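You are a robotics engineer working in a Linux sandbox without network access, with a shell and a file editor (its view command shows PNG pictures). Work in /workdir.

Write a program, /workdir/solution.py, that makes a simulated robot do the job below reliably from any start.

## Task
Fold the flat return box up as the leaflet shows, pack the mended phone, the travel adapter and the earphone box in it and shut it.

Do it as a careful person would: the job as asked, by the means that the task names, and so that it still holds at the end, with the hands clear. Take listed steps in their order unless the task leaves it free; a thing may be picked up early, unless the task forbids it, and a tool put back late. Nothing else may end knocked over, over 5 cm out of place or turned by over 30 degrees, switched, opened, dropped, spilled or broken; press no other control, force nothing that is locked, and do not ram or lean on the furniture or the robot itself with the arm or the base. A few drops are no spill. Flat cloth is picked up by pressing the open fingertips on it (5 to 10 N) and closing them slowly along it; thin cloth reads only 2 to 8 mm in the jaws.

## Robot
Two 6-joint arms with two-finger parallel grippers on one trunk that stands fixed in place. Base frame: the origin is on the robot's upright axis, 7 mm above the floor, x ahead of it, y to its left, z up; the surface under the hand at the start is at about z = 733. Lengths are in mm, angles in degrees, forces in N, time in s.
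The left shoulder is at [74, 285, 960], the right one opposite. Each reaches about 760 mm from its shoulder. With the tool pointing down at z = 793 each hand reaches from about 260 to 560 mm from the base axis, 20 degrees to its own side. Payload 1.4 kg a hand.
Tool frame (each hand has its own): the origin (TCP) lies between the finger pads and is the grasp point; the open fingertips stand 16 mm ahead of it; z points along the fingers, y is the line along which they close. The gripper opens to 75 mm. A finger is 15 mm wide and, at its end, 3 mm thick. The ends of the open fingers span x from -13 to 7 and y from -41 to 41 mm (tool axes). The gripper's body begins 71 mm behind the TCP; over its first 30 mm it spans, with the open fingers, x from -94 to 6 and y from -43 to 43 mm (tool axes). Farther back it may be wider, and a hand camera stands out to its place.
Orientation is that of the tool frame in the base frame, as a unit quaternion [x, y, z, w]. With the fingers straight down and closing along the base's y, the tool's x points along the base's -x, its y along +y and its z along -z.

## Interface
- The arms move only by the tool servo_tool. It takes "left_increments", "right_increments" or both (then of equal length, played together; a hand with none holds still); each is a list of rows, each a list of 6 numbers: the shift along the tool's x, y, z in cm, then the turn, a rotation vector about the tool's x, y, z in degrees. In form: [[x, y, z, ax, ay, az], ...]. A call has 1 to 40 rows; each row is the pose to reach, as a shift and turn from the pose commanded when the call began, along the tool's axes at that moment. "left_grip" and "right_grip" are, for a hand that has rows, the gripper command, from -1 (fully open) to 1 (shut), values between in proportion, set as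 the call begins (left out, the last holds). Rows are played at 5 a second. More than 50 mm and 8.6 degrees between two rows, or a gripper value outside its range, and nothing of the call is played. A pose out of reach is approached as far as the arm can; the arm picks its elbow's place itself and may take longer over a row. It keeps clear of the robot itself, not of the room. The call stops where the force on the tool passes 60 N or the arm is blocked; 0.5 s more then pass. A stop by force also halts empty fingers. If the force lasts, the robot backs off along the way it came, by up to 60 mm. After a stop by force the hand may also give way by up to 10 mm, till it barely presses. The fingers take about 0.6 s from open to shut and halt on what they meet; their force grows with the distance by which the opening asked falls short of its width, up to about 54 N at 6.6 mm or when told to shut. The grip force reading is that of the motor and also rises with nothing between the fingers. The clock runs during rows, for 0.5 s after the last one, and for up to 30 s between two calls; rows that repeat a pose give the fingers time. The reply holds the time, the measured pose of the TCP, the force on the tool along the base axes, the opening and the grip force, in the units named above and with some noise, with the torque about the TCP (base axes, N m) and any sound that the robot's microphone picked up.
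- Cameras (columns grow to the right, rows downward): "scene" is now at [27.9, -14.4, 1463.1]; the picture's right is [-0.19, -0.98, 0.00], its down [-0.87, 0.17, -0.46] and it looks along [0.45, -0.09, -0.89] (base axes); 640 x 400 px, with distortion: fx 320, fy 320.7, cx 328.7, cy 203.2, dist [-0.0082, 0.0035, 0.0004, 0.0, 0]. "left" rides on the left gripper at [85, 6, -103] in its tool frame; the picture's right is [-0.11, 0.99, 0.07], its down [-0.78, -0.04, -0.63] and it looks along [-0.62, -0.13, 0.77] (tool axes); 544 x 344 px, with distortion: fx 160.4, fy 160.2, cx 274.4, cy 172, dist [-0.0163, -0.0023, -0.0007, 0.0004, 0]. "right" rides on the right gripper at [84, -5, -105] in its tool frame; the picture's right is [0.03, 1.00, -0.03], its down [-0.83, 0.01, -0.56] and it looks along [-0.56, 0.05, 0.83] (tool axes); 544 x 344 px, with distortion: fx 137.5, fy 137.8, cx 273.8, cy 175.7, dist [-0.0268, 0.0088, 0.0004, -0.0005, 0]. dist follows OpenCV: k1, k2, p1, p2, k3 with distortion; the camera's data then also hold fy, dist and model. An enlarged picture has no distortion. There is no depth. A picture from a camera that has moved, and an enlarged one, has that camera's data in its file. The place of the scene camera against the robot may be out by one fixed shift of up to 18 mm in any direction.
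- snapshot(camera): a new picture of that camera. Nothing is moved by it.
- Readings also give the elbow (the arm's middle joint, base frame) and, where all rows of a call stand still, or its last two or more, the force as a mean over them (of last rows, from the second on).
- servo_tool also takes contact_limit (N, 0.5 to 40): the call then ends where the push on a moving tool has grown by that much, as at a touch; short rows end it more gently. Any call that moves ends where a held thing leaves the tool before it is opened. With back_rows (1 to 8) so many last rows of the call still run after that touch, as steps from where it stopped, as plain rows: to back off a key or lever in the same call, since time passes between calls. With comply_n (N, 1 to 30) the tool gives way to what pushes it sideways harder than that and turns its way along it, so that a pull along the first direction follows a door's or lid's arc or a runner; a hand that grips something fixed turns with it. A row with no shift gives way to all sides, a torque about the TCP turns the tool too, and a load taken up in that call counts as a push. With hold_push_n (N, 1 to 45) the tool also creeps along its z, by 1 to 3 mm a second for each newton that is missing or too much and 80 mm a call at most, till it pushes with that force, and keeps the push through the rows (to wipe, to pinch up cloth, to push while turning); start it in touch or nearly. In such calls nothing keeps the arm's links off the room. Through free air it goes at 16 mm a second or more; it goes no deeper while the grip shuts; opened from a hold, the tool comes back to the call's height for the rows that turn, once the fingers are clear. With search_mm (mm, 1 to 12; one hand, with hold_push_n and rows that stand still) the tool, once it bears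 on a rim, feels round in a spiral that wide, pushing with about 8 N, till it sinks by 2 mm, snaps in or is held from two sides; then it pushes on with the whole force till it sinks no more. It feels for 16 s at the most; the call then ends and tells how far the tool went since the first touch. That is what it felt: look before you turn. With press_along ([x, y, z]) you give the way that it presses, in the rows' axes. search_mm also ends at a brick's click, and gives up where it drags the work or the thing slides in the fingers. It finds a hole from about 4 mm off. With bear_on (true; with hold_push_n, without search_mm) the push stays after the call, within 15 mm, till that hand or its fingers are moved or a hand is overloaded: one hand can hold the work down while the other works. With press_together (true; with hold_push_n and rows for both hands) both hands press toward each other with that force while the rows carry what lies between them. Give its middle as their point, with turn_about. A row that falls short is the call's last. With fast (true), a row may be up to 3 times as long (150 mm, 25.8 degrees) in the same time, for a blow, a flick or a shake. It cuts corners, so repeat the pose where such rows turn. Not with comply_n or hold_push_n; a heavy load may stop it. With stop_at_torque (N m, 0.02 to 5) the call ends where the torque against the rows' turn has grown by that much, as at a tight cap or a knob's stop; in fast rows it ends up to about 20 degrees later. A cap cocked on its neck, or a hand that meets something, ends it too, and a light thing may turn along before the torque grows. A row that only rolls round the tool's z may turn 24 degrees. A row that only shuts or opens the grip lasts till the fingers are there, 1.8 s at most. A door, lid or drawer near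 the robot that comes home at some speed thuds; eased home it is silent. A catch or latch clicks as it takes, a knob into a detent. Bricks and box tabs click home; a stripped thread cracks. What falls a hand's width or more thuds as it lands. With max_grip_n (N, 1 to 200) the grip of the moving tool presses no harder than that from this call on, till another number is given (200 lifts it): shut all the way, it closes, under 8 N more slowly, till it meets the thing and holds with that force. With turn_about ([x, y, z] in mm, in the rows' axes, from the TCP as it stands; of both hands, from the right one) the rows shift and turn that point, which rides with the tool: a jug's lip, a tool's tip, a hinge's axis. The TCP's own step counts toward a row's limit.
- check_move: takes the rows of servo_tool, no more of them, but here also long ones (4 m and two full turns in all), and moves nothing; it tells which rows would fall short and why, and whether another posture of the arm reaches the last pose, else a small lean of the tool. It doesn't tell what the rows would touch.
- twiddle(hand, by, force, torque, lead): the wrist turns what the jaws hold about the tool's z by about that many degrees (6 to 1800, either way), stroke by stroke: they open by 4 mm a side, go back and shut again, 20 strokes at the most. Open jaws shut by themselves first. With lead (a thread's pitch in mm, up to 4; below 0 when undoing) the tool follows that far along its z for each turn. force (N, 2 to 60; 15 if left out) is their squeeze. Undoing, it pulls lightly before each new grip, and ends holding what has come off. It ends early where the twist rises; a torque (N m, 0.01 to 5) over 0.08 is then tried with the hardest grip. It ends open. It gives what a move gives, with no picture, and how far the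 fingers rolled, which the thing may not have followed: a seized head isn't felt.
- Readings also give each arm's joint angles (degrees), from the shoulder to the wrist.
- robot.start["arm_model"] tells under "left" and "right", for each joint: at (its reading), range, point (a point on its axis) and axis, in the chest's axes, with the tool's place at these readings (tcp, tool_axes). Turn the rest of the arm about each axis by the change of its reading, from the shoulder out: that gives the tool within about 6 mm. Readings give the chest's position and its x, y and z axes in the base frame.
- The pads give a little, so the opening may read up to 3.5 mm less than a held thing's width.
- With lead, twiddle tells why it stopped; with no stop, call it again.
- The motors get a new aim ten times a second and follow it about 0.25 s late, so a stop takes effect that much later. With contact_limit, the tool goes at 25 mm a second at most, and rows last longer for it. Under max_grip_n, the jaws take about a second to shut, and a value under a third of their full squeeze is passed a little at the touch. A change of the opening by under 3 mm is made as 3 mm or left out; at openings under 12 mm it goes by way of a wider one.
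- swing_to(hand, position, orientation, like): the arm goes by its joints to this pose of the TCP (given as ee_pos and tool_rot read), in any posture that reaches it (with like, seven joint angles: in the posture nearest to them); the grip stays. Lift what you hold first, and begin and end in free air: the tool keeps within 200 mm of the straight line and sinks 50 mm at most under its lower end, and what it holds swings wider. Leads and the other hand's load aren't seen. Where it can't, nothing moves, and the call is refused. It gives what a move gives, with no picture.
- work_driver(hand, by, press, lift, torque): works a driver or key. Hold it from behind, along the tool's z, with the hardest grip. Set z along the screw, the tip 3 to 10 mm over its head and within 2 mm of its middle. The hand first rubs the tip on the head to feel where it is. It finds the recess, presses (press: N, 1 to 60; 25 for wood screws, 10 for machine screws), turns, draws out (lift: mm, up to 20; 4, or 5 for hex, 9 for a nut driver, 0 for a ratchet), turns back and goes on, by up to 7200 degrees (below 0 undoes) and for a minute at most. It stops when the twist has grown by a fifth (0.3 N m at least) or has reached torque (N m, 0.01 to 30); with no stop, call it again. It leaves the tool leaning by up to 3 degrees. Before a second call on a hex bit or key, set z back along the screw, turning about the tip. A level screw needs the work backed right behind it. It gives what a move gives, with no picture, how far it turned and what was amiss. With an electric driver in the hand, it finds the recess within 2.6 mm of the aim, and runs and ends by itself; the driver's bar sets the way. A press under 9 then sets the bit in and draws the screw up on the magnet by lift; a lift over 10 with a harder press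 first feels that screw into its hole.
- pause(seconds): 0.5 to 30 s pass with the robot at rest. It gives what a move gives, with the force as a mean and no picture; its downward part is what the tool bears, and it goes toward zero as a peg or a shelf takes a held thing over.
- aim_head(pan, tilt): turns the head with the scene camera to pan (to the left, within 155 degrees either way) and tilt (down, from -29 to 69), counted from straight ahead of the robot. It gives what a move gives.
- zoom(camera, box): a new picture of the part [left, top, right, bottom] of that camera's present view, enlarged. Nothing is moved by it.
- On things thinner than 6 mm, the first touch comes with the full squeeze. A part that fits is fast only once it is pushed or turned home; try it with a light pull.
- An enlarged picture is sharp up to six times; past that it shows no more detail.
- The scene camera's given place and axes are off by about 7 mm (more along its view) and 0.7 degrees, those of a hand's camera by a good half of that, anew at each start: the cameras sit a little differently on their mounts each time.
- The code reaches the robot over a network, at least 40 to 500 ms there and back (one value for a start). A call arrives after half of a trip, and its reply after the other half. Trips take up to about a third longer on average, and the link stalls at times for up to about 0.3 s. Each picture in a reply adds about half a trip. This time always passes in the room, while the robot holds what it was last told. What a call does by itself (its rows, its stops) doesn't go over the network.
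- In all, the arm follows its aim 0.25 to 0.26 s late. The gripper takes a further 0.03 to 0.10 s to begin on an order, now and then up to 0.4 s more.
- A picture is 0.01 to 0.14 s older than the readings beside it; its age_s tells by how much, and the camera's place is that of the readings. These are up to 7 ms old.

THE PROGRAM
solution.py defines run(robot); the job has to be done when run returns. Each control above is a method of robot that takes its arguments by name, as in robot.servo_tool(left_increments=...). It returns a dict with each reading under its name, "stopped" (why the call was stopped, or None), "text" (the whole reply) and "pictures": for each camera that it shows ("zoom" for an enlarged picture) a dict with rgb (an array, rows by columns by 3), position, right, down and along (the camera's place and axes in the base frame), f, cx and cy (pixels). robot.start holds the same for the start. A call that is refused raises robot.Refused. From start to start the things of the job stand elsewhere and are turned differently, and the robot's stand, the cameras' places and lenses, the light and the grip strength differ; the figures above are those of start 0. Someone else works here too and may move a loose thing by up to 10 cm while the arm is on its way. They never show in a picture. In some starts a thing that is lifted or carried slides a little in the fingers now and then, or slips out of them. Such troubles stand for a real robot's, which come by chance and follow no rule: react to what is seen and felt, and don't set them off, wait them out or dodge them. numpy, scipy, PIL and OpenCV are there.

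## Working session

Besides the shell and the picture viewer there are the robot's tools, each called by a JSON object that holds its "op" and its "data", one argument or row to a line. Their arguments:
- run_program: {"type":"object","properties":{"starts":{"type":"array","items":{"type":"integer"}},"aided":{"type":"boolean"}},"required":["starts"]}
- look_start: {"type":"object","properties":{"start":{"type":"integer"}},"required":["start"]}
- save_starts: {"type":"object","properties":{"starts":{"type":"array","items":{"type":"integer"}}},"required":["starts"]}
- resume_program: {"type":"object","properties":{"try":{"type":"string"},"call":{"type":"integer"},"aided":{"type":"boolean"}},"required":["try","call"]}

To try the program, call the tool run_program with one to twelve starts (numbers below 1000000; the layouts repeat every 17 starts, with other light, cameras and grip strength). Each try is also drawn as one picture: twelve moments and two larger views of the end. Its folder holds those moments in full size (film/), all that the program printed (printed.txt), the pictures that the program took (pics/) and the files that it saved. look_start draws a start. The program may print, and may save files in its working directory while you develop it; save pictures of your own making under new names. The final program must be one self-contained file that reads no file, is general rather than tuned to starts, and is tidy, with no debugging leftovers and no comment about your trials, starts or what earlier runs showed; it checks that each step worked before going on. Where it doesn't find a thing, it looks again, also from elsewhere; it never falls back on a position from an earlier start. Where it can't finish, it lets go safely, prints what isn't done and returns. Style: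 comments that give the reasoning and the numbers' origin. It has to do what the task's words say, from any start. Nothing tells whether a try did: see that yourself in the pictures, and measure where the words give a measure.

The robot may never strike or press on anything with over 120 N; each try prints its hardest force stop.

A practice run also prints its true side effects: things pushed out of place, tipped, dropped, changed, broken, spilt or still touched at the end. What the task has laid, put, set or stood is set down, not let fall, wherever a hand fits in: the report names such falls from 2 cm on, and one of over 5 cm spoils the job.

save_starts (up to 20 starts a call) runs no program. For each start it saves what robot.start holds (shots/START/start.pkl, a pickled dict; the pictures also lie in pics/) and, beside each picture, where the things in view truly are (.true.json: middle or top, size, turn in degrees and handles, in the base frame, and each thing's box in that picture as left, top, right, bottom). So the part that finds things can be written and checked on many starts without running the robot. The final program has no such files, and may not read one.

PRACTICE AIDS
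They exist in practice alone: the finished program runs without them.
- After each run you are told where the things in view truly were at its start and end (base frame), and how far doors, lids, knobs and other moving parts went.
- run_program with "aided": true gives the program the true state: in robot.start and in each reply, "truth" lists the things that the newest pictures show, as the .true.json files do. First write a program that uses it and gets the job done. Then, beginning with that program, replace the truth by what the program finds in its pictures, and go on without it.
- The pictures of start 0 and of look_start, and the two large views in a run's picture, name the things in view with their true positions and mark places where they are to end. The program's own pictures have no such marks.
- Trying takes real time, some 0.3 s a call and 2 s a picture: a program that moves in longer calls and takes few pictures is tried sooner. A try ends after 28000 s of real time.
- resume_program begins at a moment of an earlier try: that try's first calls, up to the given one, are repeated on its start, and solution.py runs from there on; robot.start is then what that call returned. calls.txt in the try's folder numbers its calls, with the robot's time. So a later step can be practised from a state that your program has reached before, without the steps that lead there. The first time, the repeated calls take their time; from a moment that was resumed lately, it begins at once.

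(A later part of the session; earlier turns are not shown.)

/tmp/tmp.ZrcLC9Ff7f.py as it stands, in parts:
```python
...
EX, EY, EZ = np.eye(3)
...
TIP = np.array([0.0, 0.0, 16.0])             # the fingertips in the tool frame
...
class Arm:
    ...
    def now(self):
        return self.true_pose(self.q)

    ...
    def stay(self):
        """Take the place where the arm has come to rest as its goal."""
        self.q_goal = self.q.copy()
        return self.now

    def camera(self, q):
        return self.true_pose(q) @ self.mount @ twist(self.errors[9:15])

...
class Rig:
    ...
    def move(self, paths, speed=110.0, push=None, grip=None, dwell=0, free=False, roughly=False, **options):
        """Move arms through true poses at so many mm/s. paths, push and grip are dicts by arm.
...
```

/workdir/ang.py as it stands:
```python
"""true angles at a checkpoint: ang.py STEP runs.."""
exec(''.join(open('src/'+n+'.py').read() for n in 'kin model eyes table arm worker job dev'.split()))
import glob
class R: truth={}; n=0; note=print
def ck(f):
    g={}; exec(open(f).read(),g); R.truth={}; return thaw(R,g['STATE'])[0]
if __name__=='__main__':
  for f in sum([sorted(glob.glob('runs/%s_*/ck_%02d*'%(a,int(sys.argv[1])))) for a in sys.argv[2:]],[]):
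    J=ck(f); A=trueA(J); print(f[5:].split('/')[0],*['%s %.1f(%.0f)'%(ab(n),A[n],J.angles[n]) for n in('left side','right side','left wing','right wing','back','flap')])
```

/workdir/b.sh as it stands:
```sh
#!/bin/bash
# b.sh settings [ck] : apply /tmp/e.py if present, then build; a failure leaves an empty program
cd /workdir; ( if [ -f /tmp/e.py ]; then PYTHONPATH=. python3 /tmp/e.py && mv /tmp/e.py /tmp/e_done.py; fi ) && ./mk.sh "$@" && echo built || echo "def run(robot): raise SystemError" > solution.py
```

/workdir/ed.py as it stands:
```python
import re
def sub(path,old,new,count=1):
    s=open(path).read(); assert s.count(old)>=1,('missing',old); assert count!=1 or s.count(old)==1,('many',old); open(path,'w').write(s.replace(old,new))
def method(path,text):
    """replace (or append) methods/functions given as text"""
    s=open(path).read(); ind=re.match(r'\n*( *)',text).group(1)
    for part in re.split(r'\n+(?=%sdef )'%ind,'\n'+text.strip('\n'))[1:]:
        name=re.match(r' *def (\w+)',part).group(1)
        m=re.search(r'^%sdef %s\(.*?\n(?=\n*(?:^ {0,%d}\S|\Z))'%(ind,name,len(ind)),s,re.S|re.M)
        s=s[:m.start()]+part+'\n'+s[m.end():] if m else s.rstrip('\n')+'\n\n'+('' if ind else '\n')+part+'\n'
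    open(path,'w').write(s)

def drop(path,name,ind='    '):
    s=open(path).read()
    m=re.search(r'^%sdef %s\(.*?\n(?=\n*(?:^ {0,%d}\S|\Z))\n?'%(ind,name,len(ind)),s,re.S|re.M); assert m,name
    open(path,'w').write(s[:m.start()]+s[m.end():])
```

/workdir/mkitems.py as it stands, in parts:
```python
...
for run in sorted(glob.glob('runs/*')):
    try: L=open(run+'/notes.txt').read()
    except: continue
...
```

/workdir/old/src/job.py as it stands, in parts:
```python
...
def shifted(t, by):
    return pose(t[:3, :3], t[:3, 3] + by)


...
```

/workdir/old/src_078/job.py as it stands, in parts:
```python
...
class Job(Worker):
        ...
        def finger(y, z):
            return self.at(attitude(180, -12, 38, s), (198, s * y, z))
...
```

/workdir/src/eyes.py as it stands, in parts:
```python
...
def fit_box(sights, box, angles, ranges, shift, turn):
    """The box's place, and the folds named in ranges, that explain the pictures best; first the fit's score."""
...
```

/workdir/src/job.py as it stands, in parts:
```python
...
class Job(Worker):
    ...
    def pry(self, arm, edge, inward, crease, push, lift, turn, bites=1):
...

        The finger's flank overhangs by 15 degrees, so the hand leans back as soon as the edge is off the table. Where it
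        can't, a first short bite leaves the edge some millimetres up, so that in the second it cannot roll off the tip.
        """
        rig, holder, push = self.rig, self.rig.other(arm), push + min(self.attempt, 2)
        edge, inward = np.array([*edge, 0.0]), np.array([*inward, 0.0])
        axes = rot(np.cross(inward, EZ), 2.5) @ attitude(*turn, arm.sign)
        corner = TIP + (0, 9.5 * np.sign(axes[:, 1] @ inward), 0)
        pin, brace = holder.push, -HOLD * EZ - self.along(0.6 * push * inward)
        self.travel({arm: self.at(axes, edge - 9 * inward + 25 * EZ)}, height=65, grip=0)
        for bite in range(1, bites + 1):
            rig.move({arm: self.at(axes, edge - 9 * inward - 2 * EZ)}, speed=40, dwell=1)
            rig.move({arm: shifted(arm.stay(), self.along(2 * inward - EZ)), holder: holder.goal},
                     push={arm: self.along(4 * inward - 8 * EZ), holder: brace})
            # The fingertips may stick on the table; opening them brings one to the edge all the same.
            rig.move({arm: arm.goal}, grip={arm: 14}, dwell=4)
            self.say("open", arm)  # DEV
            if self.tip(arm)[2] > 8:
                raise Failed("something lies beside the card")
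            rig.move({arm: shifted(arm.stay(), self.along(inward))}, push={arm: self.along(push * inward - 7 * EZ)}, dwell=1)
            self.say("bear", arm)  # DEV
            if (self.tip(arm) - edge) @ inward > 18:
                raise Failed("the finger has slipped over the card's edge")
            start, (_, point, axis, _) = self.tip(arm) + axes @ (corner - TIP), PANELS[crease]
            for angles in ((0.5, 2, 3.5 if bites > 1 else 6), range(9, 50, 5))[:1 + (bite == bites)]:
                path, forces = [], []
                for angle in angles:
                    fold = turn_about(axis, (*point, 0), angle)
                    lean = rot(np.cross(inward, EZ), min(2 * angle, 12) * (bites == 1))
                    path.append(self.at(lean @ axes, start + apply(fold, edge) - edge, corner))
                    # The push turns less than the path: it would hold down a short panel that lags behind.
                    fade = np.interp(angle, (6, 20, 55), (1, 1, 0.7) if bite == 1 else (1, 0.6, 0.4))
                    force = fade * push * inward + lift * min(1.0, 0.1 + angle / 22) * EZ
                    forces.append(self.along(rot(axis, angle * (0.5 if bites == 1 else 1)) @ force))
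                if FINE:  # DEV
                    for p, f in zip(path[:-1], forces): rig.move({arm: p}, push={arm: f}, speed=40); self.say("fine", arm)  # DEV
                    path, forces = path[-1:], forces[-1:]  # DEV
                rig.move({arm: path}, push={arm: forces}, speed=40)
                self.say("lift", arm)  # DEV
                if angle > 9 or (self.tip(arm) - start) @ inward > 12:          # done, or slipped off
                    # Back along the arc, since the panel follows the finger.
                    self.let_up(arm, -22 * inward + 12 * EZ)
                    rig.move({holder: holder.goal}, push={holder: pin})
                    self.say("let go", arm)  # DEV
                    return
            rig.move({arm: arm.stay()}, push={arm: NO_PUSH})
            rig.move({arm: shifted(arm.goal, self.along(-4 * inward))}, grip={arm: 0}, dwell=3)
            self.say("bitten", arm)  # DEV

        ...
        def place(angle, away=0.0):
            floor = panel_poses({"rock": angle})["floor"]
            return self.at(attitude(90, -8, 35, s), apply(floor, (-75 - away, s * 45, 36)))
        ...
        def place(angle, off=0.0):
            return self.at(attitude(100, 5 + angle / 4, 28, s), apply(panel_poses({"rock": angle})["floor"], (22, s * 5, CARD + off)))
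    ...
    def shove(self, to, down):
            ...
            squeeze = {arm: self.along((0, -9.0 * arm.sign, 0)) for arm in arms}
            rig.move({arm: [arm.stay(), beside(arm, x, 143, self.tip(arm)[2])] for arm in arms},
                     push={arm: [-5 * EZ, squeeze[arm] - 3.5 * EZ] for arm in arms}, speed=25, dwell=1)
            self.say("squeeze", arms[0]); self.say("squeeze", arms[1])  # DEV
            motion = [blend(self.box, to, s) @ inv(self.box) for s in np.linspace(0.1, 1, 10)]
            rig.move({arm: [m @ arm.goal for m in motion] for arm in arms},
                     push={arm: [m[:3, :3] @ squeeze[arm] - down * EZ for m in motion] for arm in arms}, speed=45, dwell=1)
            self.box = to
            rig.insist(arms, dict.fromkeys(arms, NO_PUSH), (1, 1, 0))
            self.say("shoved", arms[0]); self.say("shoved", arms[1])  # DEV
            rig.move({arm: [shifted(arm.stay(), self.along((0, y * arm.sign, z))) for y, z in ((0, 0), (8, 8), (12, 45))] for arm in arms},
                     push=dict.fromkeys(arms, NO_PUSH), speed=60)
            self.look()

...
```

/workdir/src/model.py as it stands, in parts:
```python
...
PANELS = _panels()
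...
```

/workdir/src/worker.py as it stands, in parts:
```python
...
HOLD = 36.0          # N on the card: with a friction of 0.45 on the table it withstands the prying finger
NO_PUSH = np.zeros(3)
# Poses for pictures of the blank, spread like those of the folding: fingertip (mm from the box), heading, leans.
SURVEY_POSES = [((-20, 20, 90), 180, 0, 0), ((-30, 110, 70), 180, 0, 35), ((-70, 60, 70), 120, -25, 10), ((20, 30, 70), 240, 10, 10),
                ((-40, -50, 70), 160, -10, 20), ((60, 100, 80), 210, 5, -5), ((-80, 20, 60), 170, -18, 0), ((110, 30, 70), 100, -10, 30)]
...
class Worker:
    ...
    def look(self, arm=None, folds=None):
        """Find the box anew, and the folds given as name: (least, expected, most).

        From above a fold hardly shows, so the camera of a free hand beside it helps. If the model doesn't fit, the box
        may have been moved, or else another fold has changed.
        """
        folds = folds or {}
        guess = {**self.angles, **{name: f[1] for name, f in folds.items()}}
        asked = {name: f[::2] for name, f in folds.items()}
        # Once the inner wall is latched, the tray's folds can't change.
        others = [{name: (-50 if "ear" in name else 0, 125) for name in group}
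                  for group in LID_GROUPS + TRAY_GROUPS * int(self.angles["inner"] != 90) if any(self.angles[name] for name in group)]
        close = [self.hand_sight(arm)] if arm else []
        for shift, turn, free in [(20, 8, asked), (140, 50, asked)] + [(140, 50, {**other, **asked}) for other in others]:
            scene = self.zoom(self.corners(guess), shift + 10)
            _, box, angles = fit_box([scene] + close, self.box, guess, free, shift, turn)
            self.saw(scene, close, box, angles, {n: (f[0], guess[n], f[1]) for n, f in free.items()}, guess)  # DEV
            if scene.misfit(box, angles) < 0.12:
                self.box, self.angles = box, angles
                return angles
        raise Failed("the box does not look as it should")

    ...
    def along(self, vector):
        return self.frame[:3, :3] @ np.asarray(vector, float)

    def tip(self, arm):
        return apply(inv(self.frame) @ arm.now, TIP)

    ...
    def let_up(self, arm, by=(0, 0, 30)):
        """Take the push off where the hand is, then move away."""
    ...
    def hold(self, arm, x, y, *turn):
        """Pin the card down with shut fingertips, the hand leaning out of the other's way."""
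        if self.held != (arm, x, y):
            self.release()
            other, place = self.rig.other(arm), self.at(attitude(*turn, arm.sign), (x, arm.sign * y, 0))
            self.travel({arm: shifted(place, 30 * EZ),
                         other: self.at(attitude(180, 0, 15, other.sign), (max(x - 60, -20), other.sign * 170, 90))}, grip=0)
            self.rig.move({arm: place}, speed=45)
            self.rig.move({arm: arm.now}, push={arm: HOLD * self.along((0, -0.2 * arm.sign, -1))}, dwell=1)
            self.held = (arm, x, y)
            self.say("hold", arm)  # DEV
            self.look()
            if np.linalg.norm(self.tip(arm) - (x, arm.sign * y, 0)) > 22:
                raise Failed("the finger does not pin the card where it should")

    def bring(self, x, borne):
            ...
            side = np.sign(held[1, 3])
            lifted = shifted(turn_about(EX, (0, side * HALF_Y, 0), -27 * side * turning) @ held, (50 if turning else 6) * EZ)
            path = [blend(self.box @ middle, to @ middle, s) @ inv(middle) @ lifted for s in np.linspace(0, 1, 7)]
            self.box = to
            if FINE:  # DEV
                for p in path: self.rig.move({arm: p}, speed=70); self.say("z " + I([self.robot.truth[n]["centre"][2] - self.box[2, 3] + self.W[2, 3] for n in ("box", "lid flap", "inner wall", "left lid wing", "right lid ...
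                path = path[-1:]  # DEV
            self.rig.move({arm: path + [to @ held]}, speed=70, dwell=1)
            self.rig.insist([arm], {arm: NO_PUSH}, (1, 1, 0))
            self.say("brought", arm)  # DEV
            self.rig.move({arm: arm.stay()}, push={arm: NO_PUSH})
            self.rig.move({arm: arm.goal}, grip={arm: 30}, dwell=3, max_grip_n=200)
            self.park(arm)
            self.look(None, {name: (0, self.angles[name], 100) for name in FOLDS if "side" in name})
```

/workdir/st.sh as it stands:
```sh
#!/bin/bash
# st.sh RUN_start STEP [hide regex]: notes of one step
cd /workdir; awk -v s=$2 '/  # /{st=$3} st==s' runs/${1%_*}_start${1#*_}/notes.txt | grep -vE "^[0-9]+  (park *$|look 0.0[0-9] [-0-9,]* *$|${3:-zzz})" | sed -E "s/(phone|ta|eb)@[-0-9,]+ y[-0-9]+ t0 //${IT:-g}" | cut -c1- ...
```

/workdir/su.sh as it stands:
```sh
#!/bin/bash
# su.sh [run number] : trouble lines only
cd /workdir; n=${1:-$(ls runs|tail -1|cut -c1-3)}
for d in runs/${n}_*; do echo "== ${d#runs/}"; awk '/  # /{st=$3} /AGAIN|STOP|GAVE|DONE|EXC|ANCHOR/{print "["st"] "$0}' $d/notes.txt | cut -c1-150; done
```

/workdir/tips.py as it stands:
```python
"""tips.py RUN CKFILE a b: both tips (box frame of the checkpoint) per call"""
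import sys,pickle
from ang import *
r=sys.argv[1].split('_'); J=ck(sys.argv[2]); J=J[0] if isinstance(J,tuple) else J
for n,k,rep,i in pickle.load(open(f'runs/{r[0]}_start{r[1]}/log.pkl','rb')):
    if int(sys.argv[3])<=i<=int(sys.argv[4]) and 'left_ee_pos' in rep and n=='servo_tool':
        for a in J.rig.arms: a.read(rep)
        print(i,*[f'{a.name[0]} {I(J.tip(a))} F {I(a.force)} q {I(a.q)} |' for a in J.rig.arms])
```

```bash
cd /workdir && sed -i 's/ q {I(a.q)} |/ |/' tips.py; python3 tips.py 110_73 runs/110_start73/ck_01_68.txt 69 81; for r in runs/10[0-9]_* runs/110_*; do grep -H -m2 -E " (bear l|lift l)" $r/notes.txt | cut -c6-100 | sed 's/notes.txt//' | paste - - ; done; cat t5.py
```

```text
69 l -19,169,90 F -2,0,0 | r -23,-31,29 F 0,1,2 |
70 l -19,169,90 F -2,1,0 | r -25,-31,2 F 0,-1,3 |
71 l -19,169,90 F -2,1,0 | r -36,-30,-6 F 4,0,26 |
73 l -18,152,25 F 1,0,1 | r -36,-30,-6 F 5,-1,26 |
74 l -20,152,-3 F 0,0,5 | r -36,-30,-6 F 5,-1,25 |
75 l -21,150,-4 F -2,5,11 | r -38,-28,-6 F 3,-4,25 |
76 l -21,146,-4 F -1,4,10 | r -41,-33,-7 F 4,-5,27 |
77 l -20,141,-2 F -2,15,10 | r -42,-34,-7 F 4,-6,28 |
78 l -13,115,5 F 3,10,-1 | r -57,-53,-9 F 3,-8,32 |
79 l -15,137,14 F 2,0,0 | r -63,-42,-8 F 2,-4,28 |
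80 l -15,137,14 F 2,-1,-1 | r -64,-43,-9 F 3,-3,30 |
101_start52/:73  bear l -18,141,-3 F -1,16,10 w12 	101_start52/:74  lift l -17,140,1 F 2,13,-1 w13 ls=4 
101_start56/:77  bear l -16,141,-1 F -4,17,8 w13 	101_start56/:78  lift l -16,141,4 F 1,14,0 w13 ls=5 
101_start57/:76  bear l -16,142,-1 F -3,18,8 w13 	101_start57/:77  lift l -15,127,3 F 4,12,-2 w13 ls=7 BOX -2,-16,-1 
101_start58/:77  bear l -16,141,0 F -2,18,10 w13 	101_start58/:78  lift l -16,141,4 F 2,16,-1 w13 ls=4 
101_start59/:77  bear l -17,141,-1 F -1,19,10 w13 	101_start59/:78  lift l -17,141,3 F 2,14,0 w13 ls=4 
101_start61/:76  bear l -17,142,0 F 2,-16,8 w13 	101_start61/:77  lift l -16,138,4 F -2,-13,-1 w13 rs=5 BOX 0,3,-1 
101_start66/:77  bear l -17,143,0 F -1,17,9 w13 	101_start66/:78  lift l -16,142,3 F 2,14,1 w13 ls=4 
103_start52/:73  bear l -17,141,-2 F -1,18,8 w12 	103_start52/:74  lift l -17,140,2 F 2,14,-1 w13 ls=4 
103_start53/:77  bear l -17,139,-2 F -2,17,8 w12 BOX 0,-3,0 	103_start53/:78  lift l -16,139,2 F 2,15,0 w13 ls=4 BOX 0,-3,0 
103_start57/:76  bear l -17,142,0 F -2,19,8 w13 	103_start57/:77  lift l -17,128,4 F 3,12,-2 w13 ls=7 BOX -1,-14,-1 
103_start58/:76  bear l -17,140,0 F -3,15,8 w12 	103_start58/:77  lift l -17,140,4 F 3,15,-2 w13 ls=4 
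103_start59/:77  bear l -18,142,-1 F -2,16,10 w13 	103_start59/:78  lift l -18,141,3 F 3,14,-1 w13 ls=4 
103_start61/:74  bear l -16,143,-1 F 2,-16,8 w13 	103_start61/:75  lift l -13,139,4 F -2,-13,0 w13 rs=5 
110_start68/:77  bear l -17,143,-1 F -1,16,11 w14 	110_start68/:78  lift l -17,142,3 F 2,15,-1 w13 ls=5 
110_start70/:77  bear l -16,140,-1 F -2,17,9 w12 	110_start70/:78  lift l -16,140,3 F 2,15,-1 w13 ls=4 
110_start71/:77  bear l -18,138,-2 F -2,17,9 w12 	110_start71/:78  lift l -17,139,2 F 2,15,-1 w13 ls=5 
110_start72/:77  bear l -17,143,-1 F -2,17,10 w12 	110_start72/:78  lift l -18,143,2 F 2,14,0 w13 ls=4 
110_start73/:77  bear l -17,137,-2 F -2,15,10 w14 BOX -6,-5,-1 	110_start73/:78  lift l -10,111,5 F 3,10,-1 w13 ls=8 BOX -18,-31,-9 
110_start77/:77  bear l -17,141,-1 F -1,16,9 w11 	110_start77/:78  lift l -16,141,3 F 2,14,-1 w12 ls=4 
import pickle,json,glob,sys
exec(open('solution.py').read())
from PIL import Image
def vw(f):
    d=json.load(open(f[:-4]+'.json')); d['rgb']=np.array(Image.open(f).convert('RGB')); return View(d)
for run in sys.argv[1:]:
    S=pickle.load(open(run+'/start.pkl','rb')); v=View(S['pictures']['scene']); tr=json.load(open(glob.glob(run+'/pics/*scene.true.json')[0]))
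    tr={t['name']:t for t in (tr if isinstance(tr,list) else tr['things'])}
    z=tr['flat return box']['centre'][2]-1.5; s=Sight(v,*palette(v,z)); out=[]
    for it,n in((ADAPTER,'travel adapter'),(EARPHONES,'earphone box')):
        if n not in tr: continue
        c=np.array(tr[n]['centre']); near=np.linalg.norm(PLAN[...,:2]-c[:2],axis=-1)<50
        m,p=s.find_item(it,z,near); m2,p2=s.find_item(it,z,~near&(PLAN[...,0]>250)&(PLAN[...,0]<760)&(abs(PLAN[...,1])<520))
        out.append('%.2f (%.2f %s) %4d'%(m,m2,I(p2[:2,3]),(yaw_of(p)-tr[n]['yaw']+90)%360-90))
    print(run,*out)
```

```bash
cd /workdir && for r in 101_56 103_52 103_53 103_57 103_58 103_59 110_68 110_70 110_71 110_72 110_77; do d=runs/${r%_*}_start${r#*_}; n=$(grep -m1 " hold r" $d/notes.txt | cut -d' ' -f1); echo $r $(python3 tips.py $r $(ls $d/ck_01* | sort -V | head -1) $((n-1)) $((n+8)) | cut -d'|' -f2 | sed -n '1p;2p;7p;8p;9p' | tr '\n' '|'); done; python3 t5.py runs/110_* runs/103_*
```

```text
101_56 r -26,-30,5 F 0,0,4 | r -33,-31,-3 F 5,-3,27 | r -34,-31,-3 F 4,-4,28 | r -34,-31,-3 F 4,-6,28 | r -34,-31,-3 F 4,-6,27 |
103_52 r -25,-30,4 F -2,-1,3 | r -32,-31,-3 F 4,-4,27 | r -32,-32,-3 F 3,-8,29 | r -32,-32,-3 F 1,-8,29 | r -32,-31,-3 F 2,-7,29 |
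103_53 r -26,-32,3 F -1,-1,3 | r -32,-34,-5 F 2,-5,28 | r -32,-35,-4 F 2,-8,29 | r -32,-35,-4 F 3,-8,29 | r -32,-35,-4 F 3,-6,28 |
103_57 r -26,-30,5 F -1,-1,4 | r -34,-32,-3 F 3,-2,27 | r -34,-32,-3 F 3,-5,28 | r -37,-42,-6 F 2,-6,28 | r -37,-42,-6 F 2,-5,30 |
103_58 r -26,-31,4 F -1,-1,3 | r -33,-34,-5 F 2,-6,28 | r -32,-34,-4 F 2,-6,29 | r -33,-34,-4 F 1,-8,30 | r -33,-33,-4 F 2,-8,29 |
103_59 r -24,-30,4 F 0,-1,2 | r -30,-32,-5 F 2,-6,28 | r -30,-32,-4 F 1,-8,30 | r -30,-32,-5 F 2,-9,30 | r -30,-32,-5 F 2,-8,30 |
110_68 r -25,-30,4 F 0,-2,3 | r -32,-33,-5 F 1,-6,30 | r -31,-32,-3 F 2,-7,30 | r -31,-32,-3 F 3,-8,30 | r -31,-32,-3 F 2,-8,29 |
110_70 r -25,-30,4 F -1,-1,5 | r -31,-32,-3 F 2,-4,28 | r -30,-32,-3 F 3,-8,29 | r -31,-32,-3 F 3,-8,30 | r -31,-32,-3 F 2,-6,29 |
110_71 r -25,-32,3 F 0,-1,3 | r -30,-36,-5 F -1,-7,29 | r -29,-36,-5 F 2,-9,31 | r -29,-36,-4 F 0,-8,30 | r -29,-36,-4 F 0,-9,30 |
110_72 r -26,-33,3 F 0,-1,4 | r -31,-37,-5 F 2,-5,28 | r -31,-38,-5 F 2,-10,30 | r -32,-38,-5 F 2,-9,30 | r -32,-38,-5 F 1,-8,30 |
110_77 r -23,-34,4 F 0,-3,3 | r -28,-37,-5 F 0,-6,28 | r -28,-37,-3 F 0,-9,29 | r -28,-37,-3 F 1,-10,30 | r -28,-36,-3 F 0,-9,30 |Traceback (most recent call last):
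  File "/workdir/t5.py", line 7, in <module>
    S=pickle.load(open(run+'/start.pkl','rb')); v=View(S['pictures']['scene']); tr=json.load(open(glob.glob(run+'/pics/*scene.true.json')[0]))
                  ~~~~^^^^^^^^^^^^^^^^^^^^^^^
FileNotFoundError: [Errno 2] No such file or directory: 'runs/110_start68/start.pkl'
```

```bash
cd /workdir && cat > /tmp/e.py <<'E'
from ed import *
p='src/job.py'
sub(p,'''        pin, brace = holder.push, -HOLD * EZ - self.along(0.6 * push * inward)
''','''        # The holder pushes back, or the card would slide on a slippery table. Under load its fingertips creep toward its camera.
        pin, brace = holder.push, -HOLD * EZ - self.along(0.6 * push * inward) - 3 * holder.now[:3, 0]
''')
sub(p,'''            rig.move({arm: shifted(arm.stay(), self.along(inward))}, push={arm: self.along(push * inward - 7 * EZ)}, dwell=1)
''','''            rig.move({arm: shifted(arm.stay(), self.along(inward)), holder: holder.goal},
                     push={arm: self.along(push * inward - 7 * EZ), holder: brace - self.along(0.35 * push * inward)}, dwell=1)
''')
sub(p,'''            start, (_, point, axis, _) = self.tip(arm) + axes @ (corner - TIP), PANELS[crease]
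            for angles in ((0.5, 2, 3.5 if bites > 1 else 6), range(9, 50, 5))[:1 + (bite == bites)]:
                path, forces = [], []
''','''            from_pin, (_, point, axis, _) = self.tip(arm) + axes @ (corner - TIP) - self.tip(holder) * FLAT, PANELS[crease]
            for angles in ((0.5, 2, 3.5 if bites > 1 else 6), range(9, 50, 5))[:1 + (bite == bites)]:
                path, forces, start = [], [], from_pin + self.tip(holder) * FLAT
''')
sub(p,"(self.tip(arm) - start) @ inward > 12:","(self.tip(arm) - self.tip(holder) - from_pin) @ inward > 12:")
sub('src/worker.py','NO_PUSH = np.zeros(3)\n','NO_PUSH = np.zeros(3)\nFLAT = np.array([1.0, 1.0, 0.0])\n')
sub('src/worker.py','{arm: NO_PUSH}, (1, 1, 0))','{arm: NO_PUSH}, FLAT)')
sub(p,'dict.fromkeys(arms, NO_PUSH), (1, 1, 0))','dict.fromkeys(arms, NO_PUSH), FLAT)')
E
./b.sh "" runs/110_start73/ck_01_68.txt; python3 t5.py shots/*
```

```text
built
shots/0 1.56 (1.37 700,171)    1 1.93 (0.83 416,-307)    0
shots/1 0.68 (1.43 567,245)  -74 1.50 (0.99 260,-384)  179
shots/10 1.97 (1.67 769,-313)   -2 1.87 (0.88 416,-360)    0
shots/11 1.74 (1.30 684,471)   68 1.76 (0.85 522,-318)  180
shots/12 0.48 (1.48 556,390)   15 1.76 (0.99 390,-320)  181
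shots/13 1.83 (1.69 774,-241)  178 1.87 (1.11 320,-324)  180
shots/14 1.60 (1.37 535,519)    1 0.54 (0.88 356,-393)  -23
shots/15 1.97 (1.74 775,-263)    1 1.91 (0.88 252,-355)  178
shots/16 1.99 (1.63 365,-333)    0 1.69 (1.25 544,-339)    5
shots/2 1.53 (1.37 594,289)   -1 0.54 (0.63 438,-384)  248
shots/3 2.00 (1.36 570,491)    2 1.86 (0.93 340,-304)   -2
shots/4 1.92 (1.55 776,-231)   -6 1.90 (0.90 301,197)    0
shots/5 1.50 (1.34 703,430)    5 1.87 (1.48 380,-303)  182
shots/6 1.99 (1.40 428,505)   -1 1.83 (1.05 496,-421)  179
shots/7 1.68 (1.47 720,-189)  185 0.57 (0.88 438,-385)  -14
shots/8 0.63 (1.34 699,278)   90 1.79 (1.29 380,-305)    1
shots/9 1.32 (1.40 553,392)  169 1.86 (1.15 356,-195)    0
```

{"op": "resume_program", "data": {
  "try": "runs/110_start73",
  "call": 68,
  "aided": true
}}

```text
start 73: the program ran to its end; ended at 672 s after 210 calls; force stops 0; side effects: none; picture: runs/111_start73/film.png
truly, at the start (base frame, mm): flat return box middle [364.0, 8.0, 745.0], turned -112.0 degrees; mended phone middle [567.0, 168.0, 752.0], turned 152.0 degrees; flat return box inside top [366.0, 7.0, 746.0], turned -112.0 degrees; travel adapter middle [549.0, -271.0, 755.0], turned -110.0 degrees; earphone box middle [350.0, -296.0, 753.0], turned 165.0 degrees; flat return box left front ear middle [318.0, 152.0, 745.0], turned to -0.0 degrees (shut 90.0, open 0.0); flat return box front wall middle [275.0, 45.0, 745.0], turned to -0.0 degrees (shut 90.0, open 0.0); flat return box wall top middle [249.0, 55.0, 745.0], turned to -0.0 degrees (shut 90.0, open 0.0); flat return box left side middle [408.0, 116.0, 745.0], turned to 0.0 degrees (shut 90.0, open 0.0); flat return box inner wall middle [224.0, 66.0,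 745.0], turned to -0.0 degrees (shut 90.0, open 0.0); flat return box right side middle [320.0, -99.0, 745.0], turned to 0.0 degrees (shut 90.0, open 0.0); flat return box right back ear middle [409.0, -136.0, 745.0], turned to 0.0 degrees (shut 90.0, open 0.0); flat return box right front ear middle [230.0, -62.0, 745.0], turned to -0.0 degrees (shut 90.0, open 0.0); flat return box left back ear middle [497.0, 79.0, 745.0], turned to 0.0 degrees (shut 90.0, open 0.0); flat return box back wall middle [453.0, -28.0, 745.0], turned to -0.0 degrees (shut 90.0, open 0.0); blue charging lead middle [345.0, 339.0, 746.0]
truly, at the end (base frame, mm): flat return box middle [297.0, -76.0, 745.0], turned -83.0 degrees; mended phone middle [568.0, 179.0, 752.0], turned 162.0 degrees; flat return box inside top [298.0, -76.0, 746.0], turned -83.0 degrees; travel adapter middle [549.0, -272.0, 755.0], turned -108.0 degrees; earphone box middle [350.0, -296.0, 753.0], turned 165.0 degrees; blue charging lead middle [345.0, 339.0, 746.0]; green charging lead middle [330.0, 478.0, 746.0]; flat return box right side middle [308.0, -167.0, 770.0], turned to 88.3 degrees (shut 90.0, open 0.0); wide blue plug middle [443.0, 345.0, 748.0], turned -96.0 degrees; flat return box right front ear middle [236.0, -147.0, 770.0], turned to 87.2 degrees (shut 90.0, open 0.0); narrow green plug middle [435.0, 473.0, 747.0], turned -51.0 degrees; narrow blue plug middle [455.0, 324.0, 747.0], turned -91.0 degrees; wide green plug middle [426.0, 515.0, 748.0], turned -97.0 degrees; flat return box right back ear middle [375.0, -131.0, 770.0], turned to 84.1 degrees (shut 90.0, open 0.0); flat return box front wall middle [201.0, -88.0, 745.0], turned to 0.3 degrees (shut 90.0, open 0.0); flat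 return box wall top middle [173.0, -92.0, 745.0], turned to -0.2 degrees (shut 90.0, open 0.0)
truly, parts that move: flat return box left front ear turns from 90 (shut) to 0 (open) degrees: -0 at the start, -74.9 to 151 on the way, 90.7 at the end; flat return box front wall turns from 90 (shut) to 0 (open) degrees: -0 at the start, -0 to 0.9 on the way, 0.3 at the end; flat return box wall top turns from 90 (shut) to 0 (open) degrees: -0 at the start, -0.2 to 1.9 on the way, -0.2 at the end; flat return box left side turns from 90 (shut) to 0 (open) degrees: 0 at the start, 0 to 159.8 on the way, 89.5 at the end; flat return box inner wall turns from 90 (shut) to 0 (open) degrees: -0 at the start, -0 to 1.8 on the way, 0.1 at the end; flat return box right side turns from 90 (shut) to 0 (open) degrees: 0 at the start, 0 to 160 on the way, 88.3 at the end; flat return box right back ear turns from 90 (shut) to 0 (open) degrees: 0 at the start, -75.4 to 145.8 on the way, 84.1 at the end; flat return box right front ear turns from 90 (shut) to 0 (open) degrees: -0 at the start, -75.4 to 151.2 on the way, 87.2 at the end
```

```bash
cd /workdir && ./su.sh 111; ./st.sh 111_73 1
```

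```text
== 111_start73
[7] 178 AGAIN front_up it did not hold
[7] 222 STOP None ["row 19 (row 19: the arm would meet the robot's body; short by 5.0 mm and 2.0 degrees)"]
[7] 223 STOP None ["row 1 (row 1: the arm would meet the robot's body; short by 8.0 mm and 1.0 degrees)"]
[7] 233 AGAIN front_up a move was cut short: out of reach
[7] 267 STOP None ["row 12 (row 12: the arm would meet the robot's body; short by 15.0 mm and 6.0 degrees)"]
[7] 268 STOP None ["row 1 (row 1: the arm would meet the robot's body; short by 8.0 mm and 1.0 degrees)"]
[7] 277 AGAIN front_up a move was cut short: out of reach
[7] 277 GAVE UP 7 rolling the front wall over
68  # 1 side_up 436,-14,-1
71  hold r -33,-31,-9 F 4,-3,27 BOX 0,3,0 
76  open l -16,142,-4 F -1,3,10 w13 BOX -1,-5,0 
77  bear l -16,137,-2 F -1,17,11 w13 BOX -1,-5,0 
78  lift l -15,137,2 F 2,15,-1 w13 ls=4 BOX -1,-5,0 
79  lift l -12,57,59 F 0,1,-1 w14 ls=51 BOX -5,23,0 
81  let go l -15,77,71 F 1,0,-1 w14 BOX -5,25,0 
82 LOOK! 0.08 2,-5,-1 ls 42/50
84  up l -4,57,14 F 1,6,18 ls=148 lfe=-32 lbe=-32 BOX -6,-4,0 
85  folded l -4,54,8 F 1,4,16 ls=160 lfe=-75 lbe=-75 BOX -6,-5,0 
86  free l 1,148,36 F -1,1,-1 ls=90 lfe=-40 lbe=-40 BOX -6,-5,0 
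88  look 0.01 1,1,0 ls 91/90 lfe -40/-40 lbe -40/-40
```

```bash
cd /workdir; ./st.sh 111_73 2; ./st.sh 111_73 7 | head -70; ls runs/111_start73/ck*
```

```text
88  # 2 side_up 429,6,-2
92  hold l -33,29,-7 F 3,3,28 
97  open r -19,-142,-3 F -2,-2,9 w13 BOX -1,4,0 
98  bear r -18,-137,-2 F -1,-17,10 w13 BOX -1,4,0 
99  lift r -18,-137,2 F 2,-15,0 w13 rs=4 BOX -1,4,0 
100  lift r -14,-61,57 F -1,1,-1 w14 rs=50 BOX 2,-21,0 
102  let go r -18,-82,67 F 1,0,0 w14 BOX 2,-24,0 
103 LOOK! 0.06 2,4,1 rs 41/49
105  up r -3,-57,14 F 0,-6,18 rs=150 rfe=-37 rbe=-37 BOX -4,2,0 
106  folded r -3,-54,9 F 0,-5,15 rs=160 rfe=-75 rbe=-75 BOX -4,2,0 
107  free r 1,-149,36 F 0,0,0 rs=90 rfe=-40 rbe=-40 BOX -4,2,0 
109  look 0.02 1,0,-1 rs 89/90 rfe -40/-40 rbe -39/-40
144  # 7 front_up 425,-6,-1
146  park BOX -3,0,1 
150  pinch r -3,-91,27 F 0,0,0 w2 BOX -3,-2,1 
151  brought r -2,-92,27 F 0,2,1 w2 BOX -3,-2,1 
155  park BOX -3,-3,1 
156  look 0.01 1,0,0 ls 93/91 rs 91/92
159  hold r -36,35,-7 F 3,-1,28 BOX -1,4,0 
164  open l -180,56,0 F -4,1,10 w14 BOX 3,-13,-3 
165  bear l -177,58,1 F -13,2,11 w14 BOX 3,-13,-3 
166  lift l -174,60,6 F -11,0,0 w13 BOX 3,-14,-4 
168  bitten l -198,72,1 F -2,-1,1 BOX -42,-32,-12 
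171  open l -205,75,0 F -6,2,14 w13 BOX -43,-33,-13 
172  bear l -202,79,0 F -11,3,11 w13 BOX -43,-34,-13 
173  lift l -137,57,31 F -2,0,-2 w14 ls=90 lfe=93 BOX -77,-39,-12 
175  let go l -159,58,42 F 2,-1,0 w14 lfe=88 BOX -83,-41,-11 
177 LOOK! 0.71 58,33,5 front 9/0 top 0/-0
178 LOOK! 0.05 -10,1,0 front 3/0 top 3/-0
178 AGAIN front_up it did not hold
181  park BOX 8,0,1 
185  pinch r -1,-91,29 F 0,0,0 w2 BOX 10,-2,0 
186  brought r -1,-91,30 F 0,0,2 w2 BOX 7,0,1 
190  park rs=89 BOX 8,-2,1 
191  look 0.01 -1,0,-1 ls 92/91 rs 89/89
194  look 0.01 0,0,-1 front 0/0 top 0/-0 inner 2/0
197  hold r -36,34,-7 F 4,0,27 BOX 0,4,0 
202  open l -180,58,0 F -4,0,10 w13 BOX 3,-13,-2 
203  bear l -177,60,1 F -11,1,9 w13 BOX 3,-13,-2 
204  lift l -174,61,6 F -11,0,0 w13 BOX 3,-14,-3 
206  bitten l -180,62,6 F 0,-2,-1 ls=92 BOX -85,-39,-11 
209  open l -175,59,3 F -3,1,8 w14 BOX -86,-39,-10 
210  bear l -171,61,3 F -12,2,10 w15 BOX -86,-39,-10 
211  lift l -138,57,14 F -4,0,-5 w13 lfe=113 BOX -83,-40,-11 
213  let go l -160,58,25 F 2,-1,0 w14 BOX -83,-40,-11 
215 LOOK! 0.72 58,32,8 front 4/0 top 0/0
216 LOOK! 0.09 -12,0,-1 front 4/0 top 5/0
220  hold r 23,-40,-2 F 1,-3,26 lfe=88 BOX 11,1,1 
222 STOP None ["row 19 (row 19: the arm would meet the robot's body; short by 5.0 mm and 2.0 degrees)"]
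223 STOP None ["row 1 (row 1: the arm would meet the robot's body; short by 8.0 mm and 1.0 degrees)"]
223 AT front_up:1242 move:816 play:784
230  park BOX -10,-32,1 
231 LOOK! 0.35 -3,9,-2 front 1/0 top 4/0 inner 17/0
232  look 0.01 -1,1,0 front 4/0 top 7/0 inner 5/0
233 AGAIN front_up a move was cut short: out of reach
237  pinch r -3,-93,29 F 0,0,0 w2 BOX 1,-3,0 
238  brought r -4,-93,30 F 0,0,1 w2 BOX -1,-4,0 
242  park BOX -1,-4,0 
243  look 0.02 -3,1,0 ls 92/91 rs 88/88
246  look 0.01 1,1,0 front 0/-0 top 0/0 inner 2/0
249  hold r -33,33,-6 F 4,0,27 
254  open l -180,59,0 F -4,1,12 w13 BOX 1,-15,-3 
255  bear l -176,62,1 F -13,0,7 w13 BOX 1,-15,-3 
256  lift l -111,46,32 F -1,1,0 w13 ls=89 lfe=128 BOX -52,-28,-5 
258  let go l -122,41,49 F 2,-1,0 w14 ls=92 lfe=110 lbe=80 BOX -128,-54,7 
260 LOOK! 0.70 111,20,1 front 8/0 top 0/-0
261 LOOK! 0.04 -7,3,-1 front 3/0 top 35/-0
265  hold r 21,-38,-1 F 1,-2,25 ls=90 lfe=91 BOX 4,-2,1 
267 STOP None ["row 12 (row 12: the arm would meet the robot's body; short by 15.0 mm and 6.0 degrees)"]
268 STOP None ["row 1 (row 1: the arm would meet the robot's body; short by 8.0 mm and 1.0 degrees)"]
268 AT front_up:1242 move:816 play:784
275  park BOX -9,-17,1 
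276 LOOK! 0.01 0,2,0 front 16/0 top 95/-0 inner 14/0
277 AGAIN front_up a move was cut short: out of reach
277 GAVE UP 7 rolling the front wall over
278  end 
runs/111_start73/ck_02_88.txt
runs/111_start73/ck_03_109.txt
runs/111_start73/ck_04_115.txt
runs/111_start73/ck_05_124.txt
runs/111_start73/ck_06_135.txt
runs/111_start73/ck_07_144.txt
runs/111_start73/ck_07_278.txt
```

```bash
cd /workdir && python3 tips.py 111_73 runs/111_start73/ck_07_144.txt 157 175;  python3 tips.py 111_73 runs/111_start73/ck_07_144.txt 247 258; python3 tips.py 111_73 runs/110_start73/ck_01_68.txt 69 86; for r in 110_68 110_70 110_71 110_72 110_77; do d=runs/${r%_*}_start${r#*_}; n=$(sed -n '/# 7/,$p' $d/notes.txt | grep -m1 " hold r" | cut -d' ' -f1); echo $r $(python3 tips.py $r $(ls $d/ck_07* | sort -V | head -1) $((n-1)) $((n+10)) | cut -d'|' -f2 | sed -n '1p;2p;5p;7p;9p;10p' | tr '\n' '|'); done
```

```text
157 l -6,164,89 F -1,1,0 | r -13,30,27 F -1,0,0 |
158 l -6,164,89 F -2,1,0 | r -15,32,4 F 0,-1,3 |
159 l -6,164,89 F -2,1,0 | r -23,30,-7 F 3,-1,28 |
161 l -173,49,24 F 1,0,0 | r -23,30,-7 F 3,-2,27 |
162 l -175,52,0 F -2,1,10 | r -23,30,-7 F 2,-1,27 |
163 l -173,55,0 F -5,2,12 | r -31,26,-10 F 7,3,27 |
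164 l -168,54,0 F -4,0,10 | r -21,19,-10 F 6,2,27 |
165 l -165,55,1 F -13,2,11 | r -23,21,-11 F 8,1,28 |
166 l -162,57,6 F -11,0,0 | r -23,21,-11 F 10,0,29 |
167 l -176,62,4 F -3,0,0 | r -36,14,-10 F 10,-1,34 |
168 l -186,69,1 F -2,-1,1 | r -60,5,-10 F 9,1,32 |
169 l -189,66,0 F -2,4,11 | r -61,4,-10 F 10,1,31 |
170 l -187,68,-1 F -5,1,10 | r -60,3,-10 F 5,-1,32 |
171 l -193,72,0 F -6,2,14 | r -59,2,-11 F 4,0,31 |
172 l -190,76,0 F -11,3,11 | r -61,3,-11 F 8,-1,32 |
173 l -124,56,31 F -2,0,-2 | r -94,-4,-9 F 4,1,32 |
174 l -146,55,42 F 2,-1,-1 | r -99,-6,-9 F 5,1,32 |
175 l -146,56,42 F 2,-1,0 | r -94,-5,-7 F 0,-6,32 |
247 l -9,165,90 F -2,1,0 | r -11,28,28 F 0,-1,1 |
248 l -9,165,90 F -3,0,1 | r -11,30,4 F 0,-1,1 |
249 l -9,165,90 F -2,0,0 | r -18,28,-6 F 4,0,27 |
251 l -169,51,25 F 0,1,1 | r -18,28,-6 F 4,-1,27 |
252 l -172,54,0 F -1,2,9 | r -18,28,-6 F 4,0,26 |
253 l -170,56,-1 F -6,1,12 | r -27,23,-10 F 8,3,26 |
254 l -165,56,0 F -4,1,12 | r -18,15,-10 F 8,2,27 |
255 l -161,58,1 F -13,0,7 | r -21,17,-11 F 11,1,28 |
256 l -95,43,32 F -1,1,0 | r -69,3,-10 F 5,3,30 |
257 l -106,37,50 F 2,-1,1 | r -146,-30,-5 F 4,2,31 |
258 l -106,38,49 F 2,-1,0 | r -138,-30,-3 F -4,-4,34 |
69 l -18,169,91 F -1,1,0 | r -22,-32,29 F 0,1,1 |
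70 l -18,169,91 F -1,0,1 | r -24,-31,2 F 0,0,2 |
71 l -18,169,91 F -2,1,-1 | r -33,-31,-9 F 4,-3,27 |
73 l -14,152,25 F 0,0,1 | r -33,-31,-9 F 3,-3,28 |
74 l -14,152,-3 F 1,0,3 | r -33,-31,-9 F 4,-2,28 |
75 l -15,149,-4 F -1,5,9 | r -29,-29,-8 F 0,-4,29 |
76 l -15,146,-4 F -1,3,10 | r -30,-34,-9 F 0,-8,28 |
77 l -15,141,-2 F -1,18,11 | r -28,-31,-6 F 1,-12,30 |
78 l -14,140,2 F 2,15,-1 | r -28,-31,-6 F 1,-12,31 |
79 l -10,61,59 F 0,1,-1 | r -30,-5,-3 F 0,-4,21 |
80 l -13,81,71 F 2,-1,0 | r -30,-3,-3 F 0,-4,24 |
81 l -13,81,71 F 1,0,-1 | r -34,-7,-6 F 3,2,26 |
83 l 3,182,4 F 0,0,1 | r -34,-8,-6 F 2,3,24 |
84 l -5,81,14 F 1,6,18 | r -39,-15,-7 F 2,2,26 |
86 l 3,172,36 F 0,1,-1 | r -40,-15,-7 F 4,0,27 |
110_68 r -26,36,7 F 0,-1,3 | r -32,33,-2 F 2,-2,29 | r -36,31,-6 F 8,5,28 | r -35,30,-6 F 8,4,27 | r -35,30,-6 F 7,3,29 | r -35,30,-6 F 8,4,28 |
110_70 r 78,-28,6 F 0,-1,2 | r 75,-28,-4 F 2,-5,31 | r 71,-31,-9 F 8,2,30 | r 72,-32,-9 F 8,2,29 | r 72,-32,-8 F 8,2,29 | r 72,-32,-8 F 8,1,30 |
110_71 r -26,36,5 F 0,-1,3 | r -31,32,-6 F 1,-5,30 | r -33,29,-8 F 7,2,30 | r -30,28,-7 F 8,1,30 | r -30,27,-7 F 7,0,32 | r -30,28,-7 F 6,0,32 |
110_72 r -27,35,5 F 0,-1,3 | r -32,31,-5 F 1,-4,30 | r -35,29,-7 F 6,2,30 | r -31,27,-7 F 7,2,28 | r -31,27,-7 F 6,2,30 | r -31,27,-7 F 6,1,31 |
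110_77 r -12,36,5 F 0,-1,2 | r -18,32,-6 F 0,-4,29 | r -21,30,-7 F 8,3,29 | r -20,28,-7 F 8,2,30 | r -20,29,-7 F 7,2,30 | r -20,28,-7 F 8,1,30 |
```

```bash
cd /workdir && cat > /tmp/e.py <<'E'
from ed import *
p='src/job.py'
sub(p,'''        # The holder pushes back, or the card would slide on a slippery table. Under load its fingertips creep toward its camera.
        pin, brace = holder.push, -HOLD * EZ - self.along(0.6 * push * inward) - 3 * holder.now[:3, 0]
''','''        # On a slippery table 6 N slide the card, so the holder pushes back for just as long as the finger bears on the edge.
        pin, brace = holder.push, holder.push - self.along(0.5 * push * inward)
''')
sub(p,'''            rig.move({arm: shifted(arm.stay(), self.along(2 * inward - EZ)), holder: holder.goal},
                     push={arm: self.along(4 * inward - 8 * EZ), holder: brace})
''','''            rig.move({arm: shifted(arm.stay(), self.along(2 * inward - EZ))}, push={arm: self.along(4 * inward - 8 * EZ)})
''')
sub(p,"holder: brace - self.along(0.35 * push * inward)}","holder: brace}")
sub(p,"rig.move({arm: path}, push={arm: forces}, speed=40)\n                self.say(\"lift\"","rig.move({arm: path, holder: holder.goal}, push={arm: forces, holder: pin if angle > 9 else brace}, speed=40)\n                self.say(\"lift\"")
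sub(p,'''                    # Back along the arc, since the panel follows the finger.
                    self.let_up(arm, -22 * inward + 12 * EZ)
                    rig.move({holder: holder.goal}, push={holder: pin})
''','''                    rig.move({arm: arm.stay(), holder: holder.goal}, push={arm: NO_PUSH, holder: pin})
                    self.let_up(arm, -22 * inward + 12 * EZ)          # back along the arc, since the panel follows the finger
''')
sub(p,'''            rig.move({arm: arm.stay()}, push={arm: NO_PUSH})
            rig.move({arm: shifted(arm.goal, self.along(-4 * inward))}''','''            rig.move({arm: arm.stay(), holder: holder.goal}, push={arm: NO_PUSH, holder: pin})
            rig.move({arm: shifted(arm.goal, self.along(-4 * inward))}''')
w='src/worker.py'
sub(w,'''            self.rig.move({arm: arm.now}, push={arm: HOLD * self.along((0, -0.2 * arm.sign, -1))}, dwell=1)
''','''            # Under load the fingertips tend to creep toward the hand's lean and toward its camera.
            self.rig.move({arm: arm.now}, push={arm: HOLD * self.along((0, -0.2 * arm.sign, -1)) - 2 * place[:3, 0]}, dwell=1)
''')
sub(w,'''            self.saw(scene''','''            if shift > 20:          # a wide search ends only near the best place
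                _, box, angles = fit_box([scene] + close, box, guess, free, 20, 8)
            self.saw(scene''')
E
./b.sh "" runs/111_start73/ck_07_144.txt; grep -n "^144\|^76 " runs/111_start73/calls.txt | cut -c1-150; wc -l runs/111_start73/calls.txt; head -3 runs/111_start73/calls.txt | cut -c1-150
```

```text
built
76:76 178.9 s servo_tool
144:144 373.2 s zoom
278 runs/111_start73/calls.txt
1 3.1 s servo_tool
2 4.5 s servo_tool
3 5.8 s aim_head
```

{"op": "resume_program", "data": {
  "try": "runs/111_start73",
  "call": 144,
  "aided": true
}}

```text
start 73: the program ran to its end; ended at 1375 s after 431 calls; force stops 0; side effects: none; picture: runs/112_start73/film.png
truly, at the start (base frame, mm): flat return box middle [364.0, 8.0, 745.0], turned -112.0 degrees; mended phone middle [567.0, 168.0, 752.0], turned 152.0 degrees; flat return box inside top [366.0, 7.0, 746.0], turned -112.0 degrees; travel adapter middle [549.0, -271.0, 755.0], turned -110.0 degrees; earphone box middle [350.0, -296.0, 753.0], turned 165.0 degrees; flat return box left front ear middle [318.0, 152.0, 745.0], turned to -0.0 degrees (shut 90.0, open 0.0); flat return box front wall middle [275.0, 45.0, 745.0], turned to -0.0 degrees (shut 90.0, open 0.0); flat return box wall top middle [249.0, 55.0, 745.0], turned to -0.0 degrees (shut 90.0, open 0.0); flat return box left side middle [408.0, 116.0, 745.0], turned to 0.0 degrees (shut 90.0, open 0.0); flat return box inner wall middle [224.0, 66.0, 745.0], turned to -0.0 degrees (shut 90.0, open 0.0); flat return box right side middle [320.0, -99.0, 745.0], turned to 0.0 degrees (shut 90.0, open 0.0); flat return box right back ear middle [409.0, -136.0, 745.0], turned to 0.0 degrees (shut 90.0, open 0.0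); flat return box right front ear middle [230.0, -62.0, 745.0], turned to -0.0 degrees (shut 90.0, open 0.0); flat return box left back ear middle [497.0, 79.0, 745.0], turned to 0.0 degrees (shut 90.0, open 0.0); flat return box back wall middle [453.0, -28.0, 745.0], turned to -0.0 degrees (shut 90.0, open 0.0); blue charging lead middle [345.0, 339.0, 746.0]
truly, at the end (base frame, mm): flat return box middle [428.0, -99.0, 745.0], turned -92.0 degrees; blue charging lead middle [345.0, 339.0, 746.0]; green charging lead middle [330.0, 478.0, 746.0]; wide blue plug middle [443.0, 345.0, 748.0], turned -96.0 degrees; narrow green plug middle [435.0, 473.0, 747.0], turned -51.0 degrees; narrow blue plug middle [455.0, 324.0, 747.0], turned -91.0 degrees; wide green plug middle [426.0, 515.0, 748.0], turned -97.0 degrees; flat return box right side middle [425.0, -190.0, 770.0], turned to 90.9 degrees (shut 90.0, open 0.0); flat return box right lid wing middle [430.0, -185.0, 772.0], turned to 92.6 degrees (shut 90.0, open 0.0); flat return box wall top middle [360.0, -96.0, 794.0], turned to 93.1 degrees (shut 90.0, open 0.0); flat return box front wall middle [356.0, -96.0, 770.0], turned to 89.4 degrees (shut 90.0, open 0.0); flat return box inner wall middle [363.0, -96.0, 769.0], turned to 86.0 degrees (shut 90.0, open 0.0); flat return box lid flap middle [368.0, -97.0, 767.0], turned to 84.4 degrees (shut 90.0, open 0.0); flat return box lid middle [435.0, -99.0, 791.0], turned to 95.2 degrees (shut 90.0, open 0.0); flat return box back wall middle [501.0, -101.0, 770.0], turned to 87.6 degrees (shut 90.0, open 0.0); charger switch middle [598.0, 553.0, 806.0], slid to 0.0 (shut 0.0, open 14.0)
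truly, parts that move: flat return box left front ear turns from 90 (shut) to 0 (open) degrees: -0 at the start, -74.9 to 151 on the way, 89.6 at the end; flat return box front wall turns from 90 (shut) to 0 (open) degrees: -0 at the start, -0 to 90.6 on the way, 89.4 at the end; flat return box wall top turns from 90 (shut) to 0 (open) degrees: -0 at the start, -0 to 98.5 on the way, 93.1 at the end; flat return box left side turns from 90 (shut) to 0 (open) degrees: 0 at the start, 0 to 159.8 on the way, 90.3 at the end; flat return box inner wall turns from 90 (shut) to 0 (open) degrees: -0 at the start, -0 to 106.9 on the way, 86 at the end; flat return box right side turns from 90 (shut) to 0 (open) degrees: 0 at the start, 0 to 160 on the way, 90.9 at the end; flat return box right back ear turns from 90 (shut) to 0 (open) degrees: 0 at the start, -75.4 to 145.8 on the way, 89.5 at the end; flat return box right front ear turns from 90 (shut) to 0 (open) degrees: -0 at the start, -75.4 to 151.2 on the way, 89.6 at the end
```

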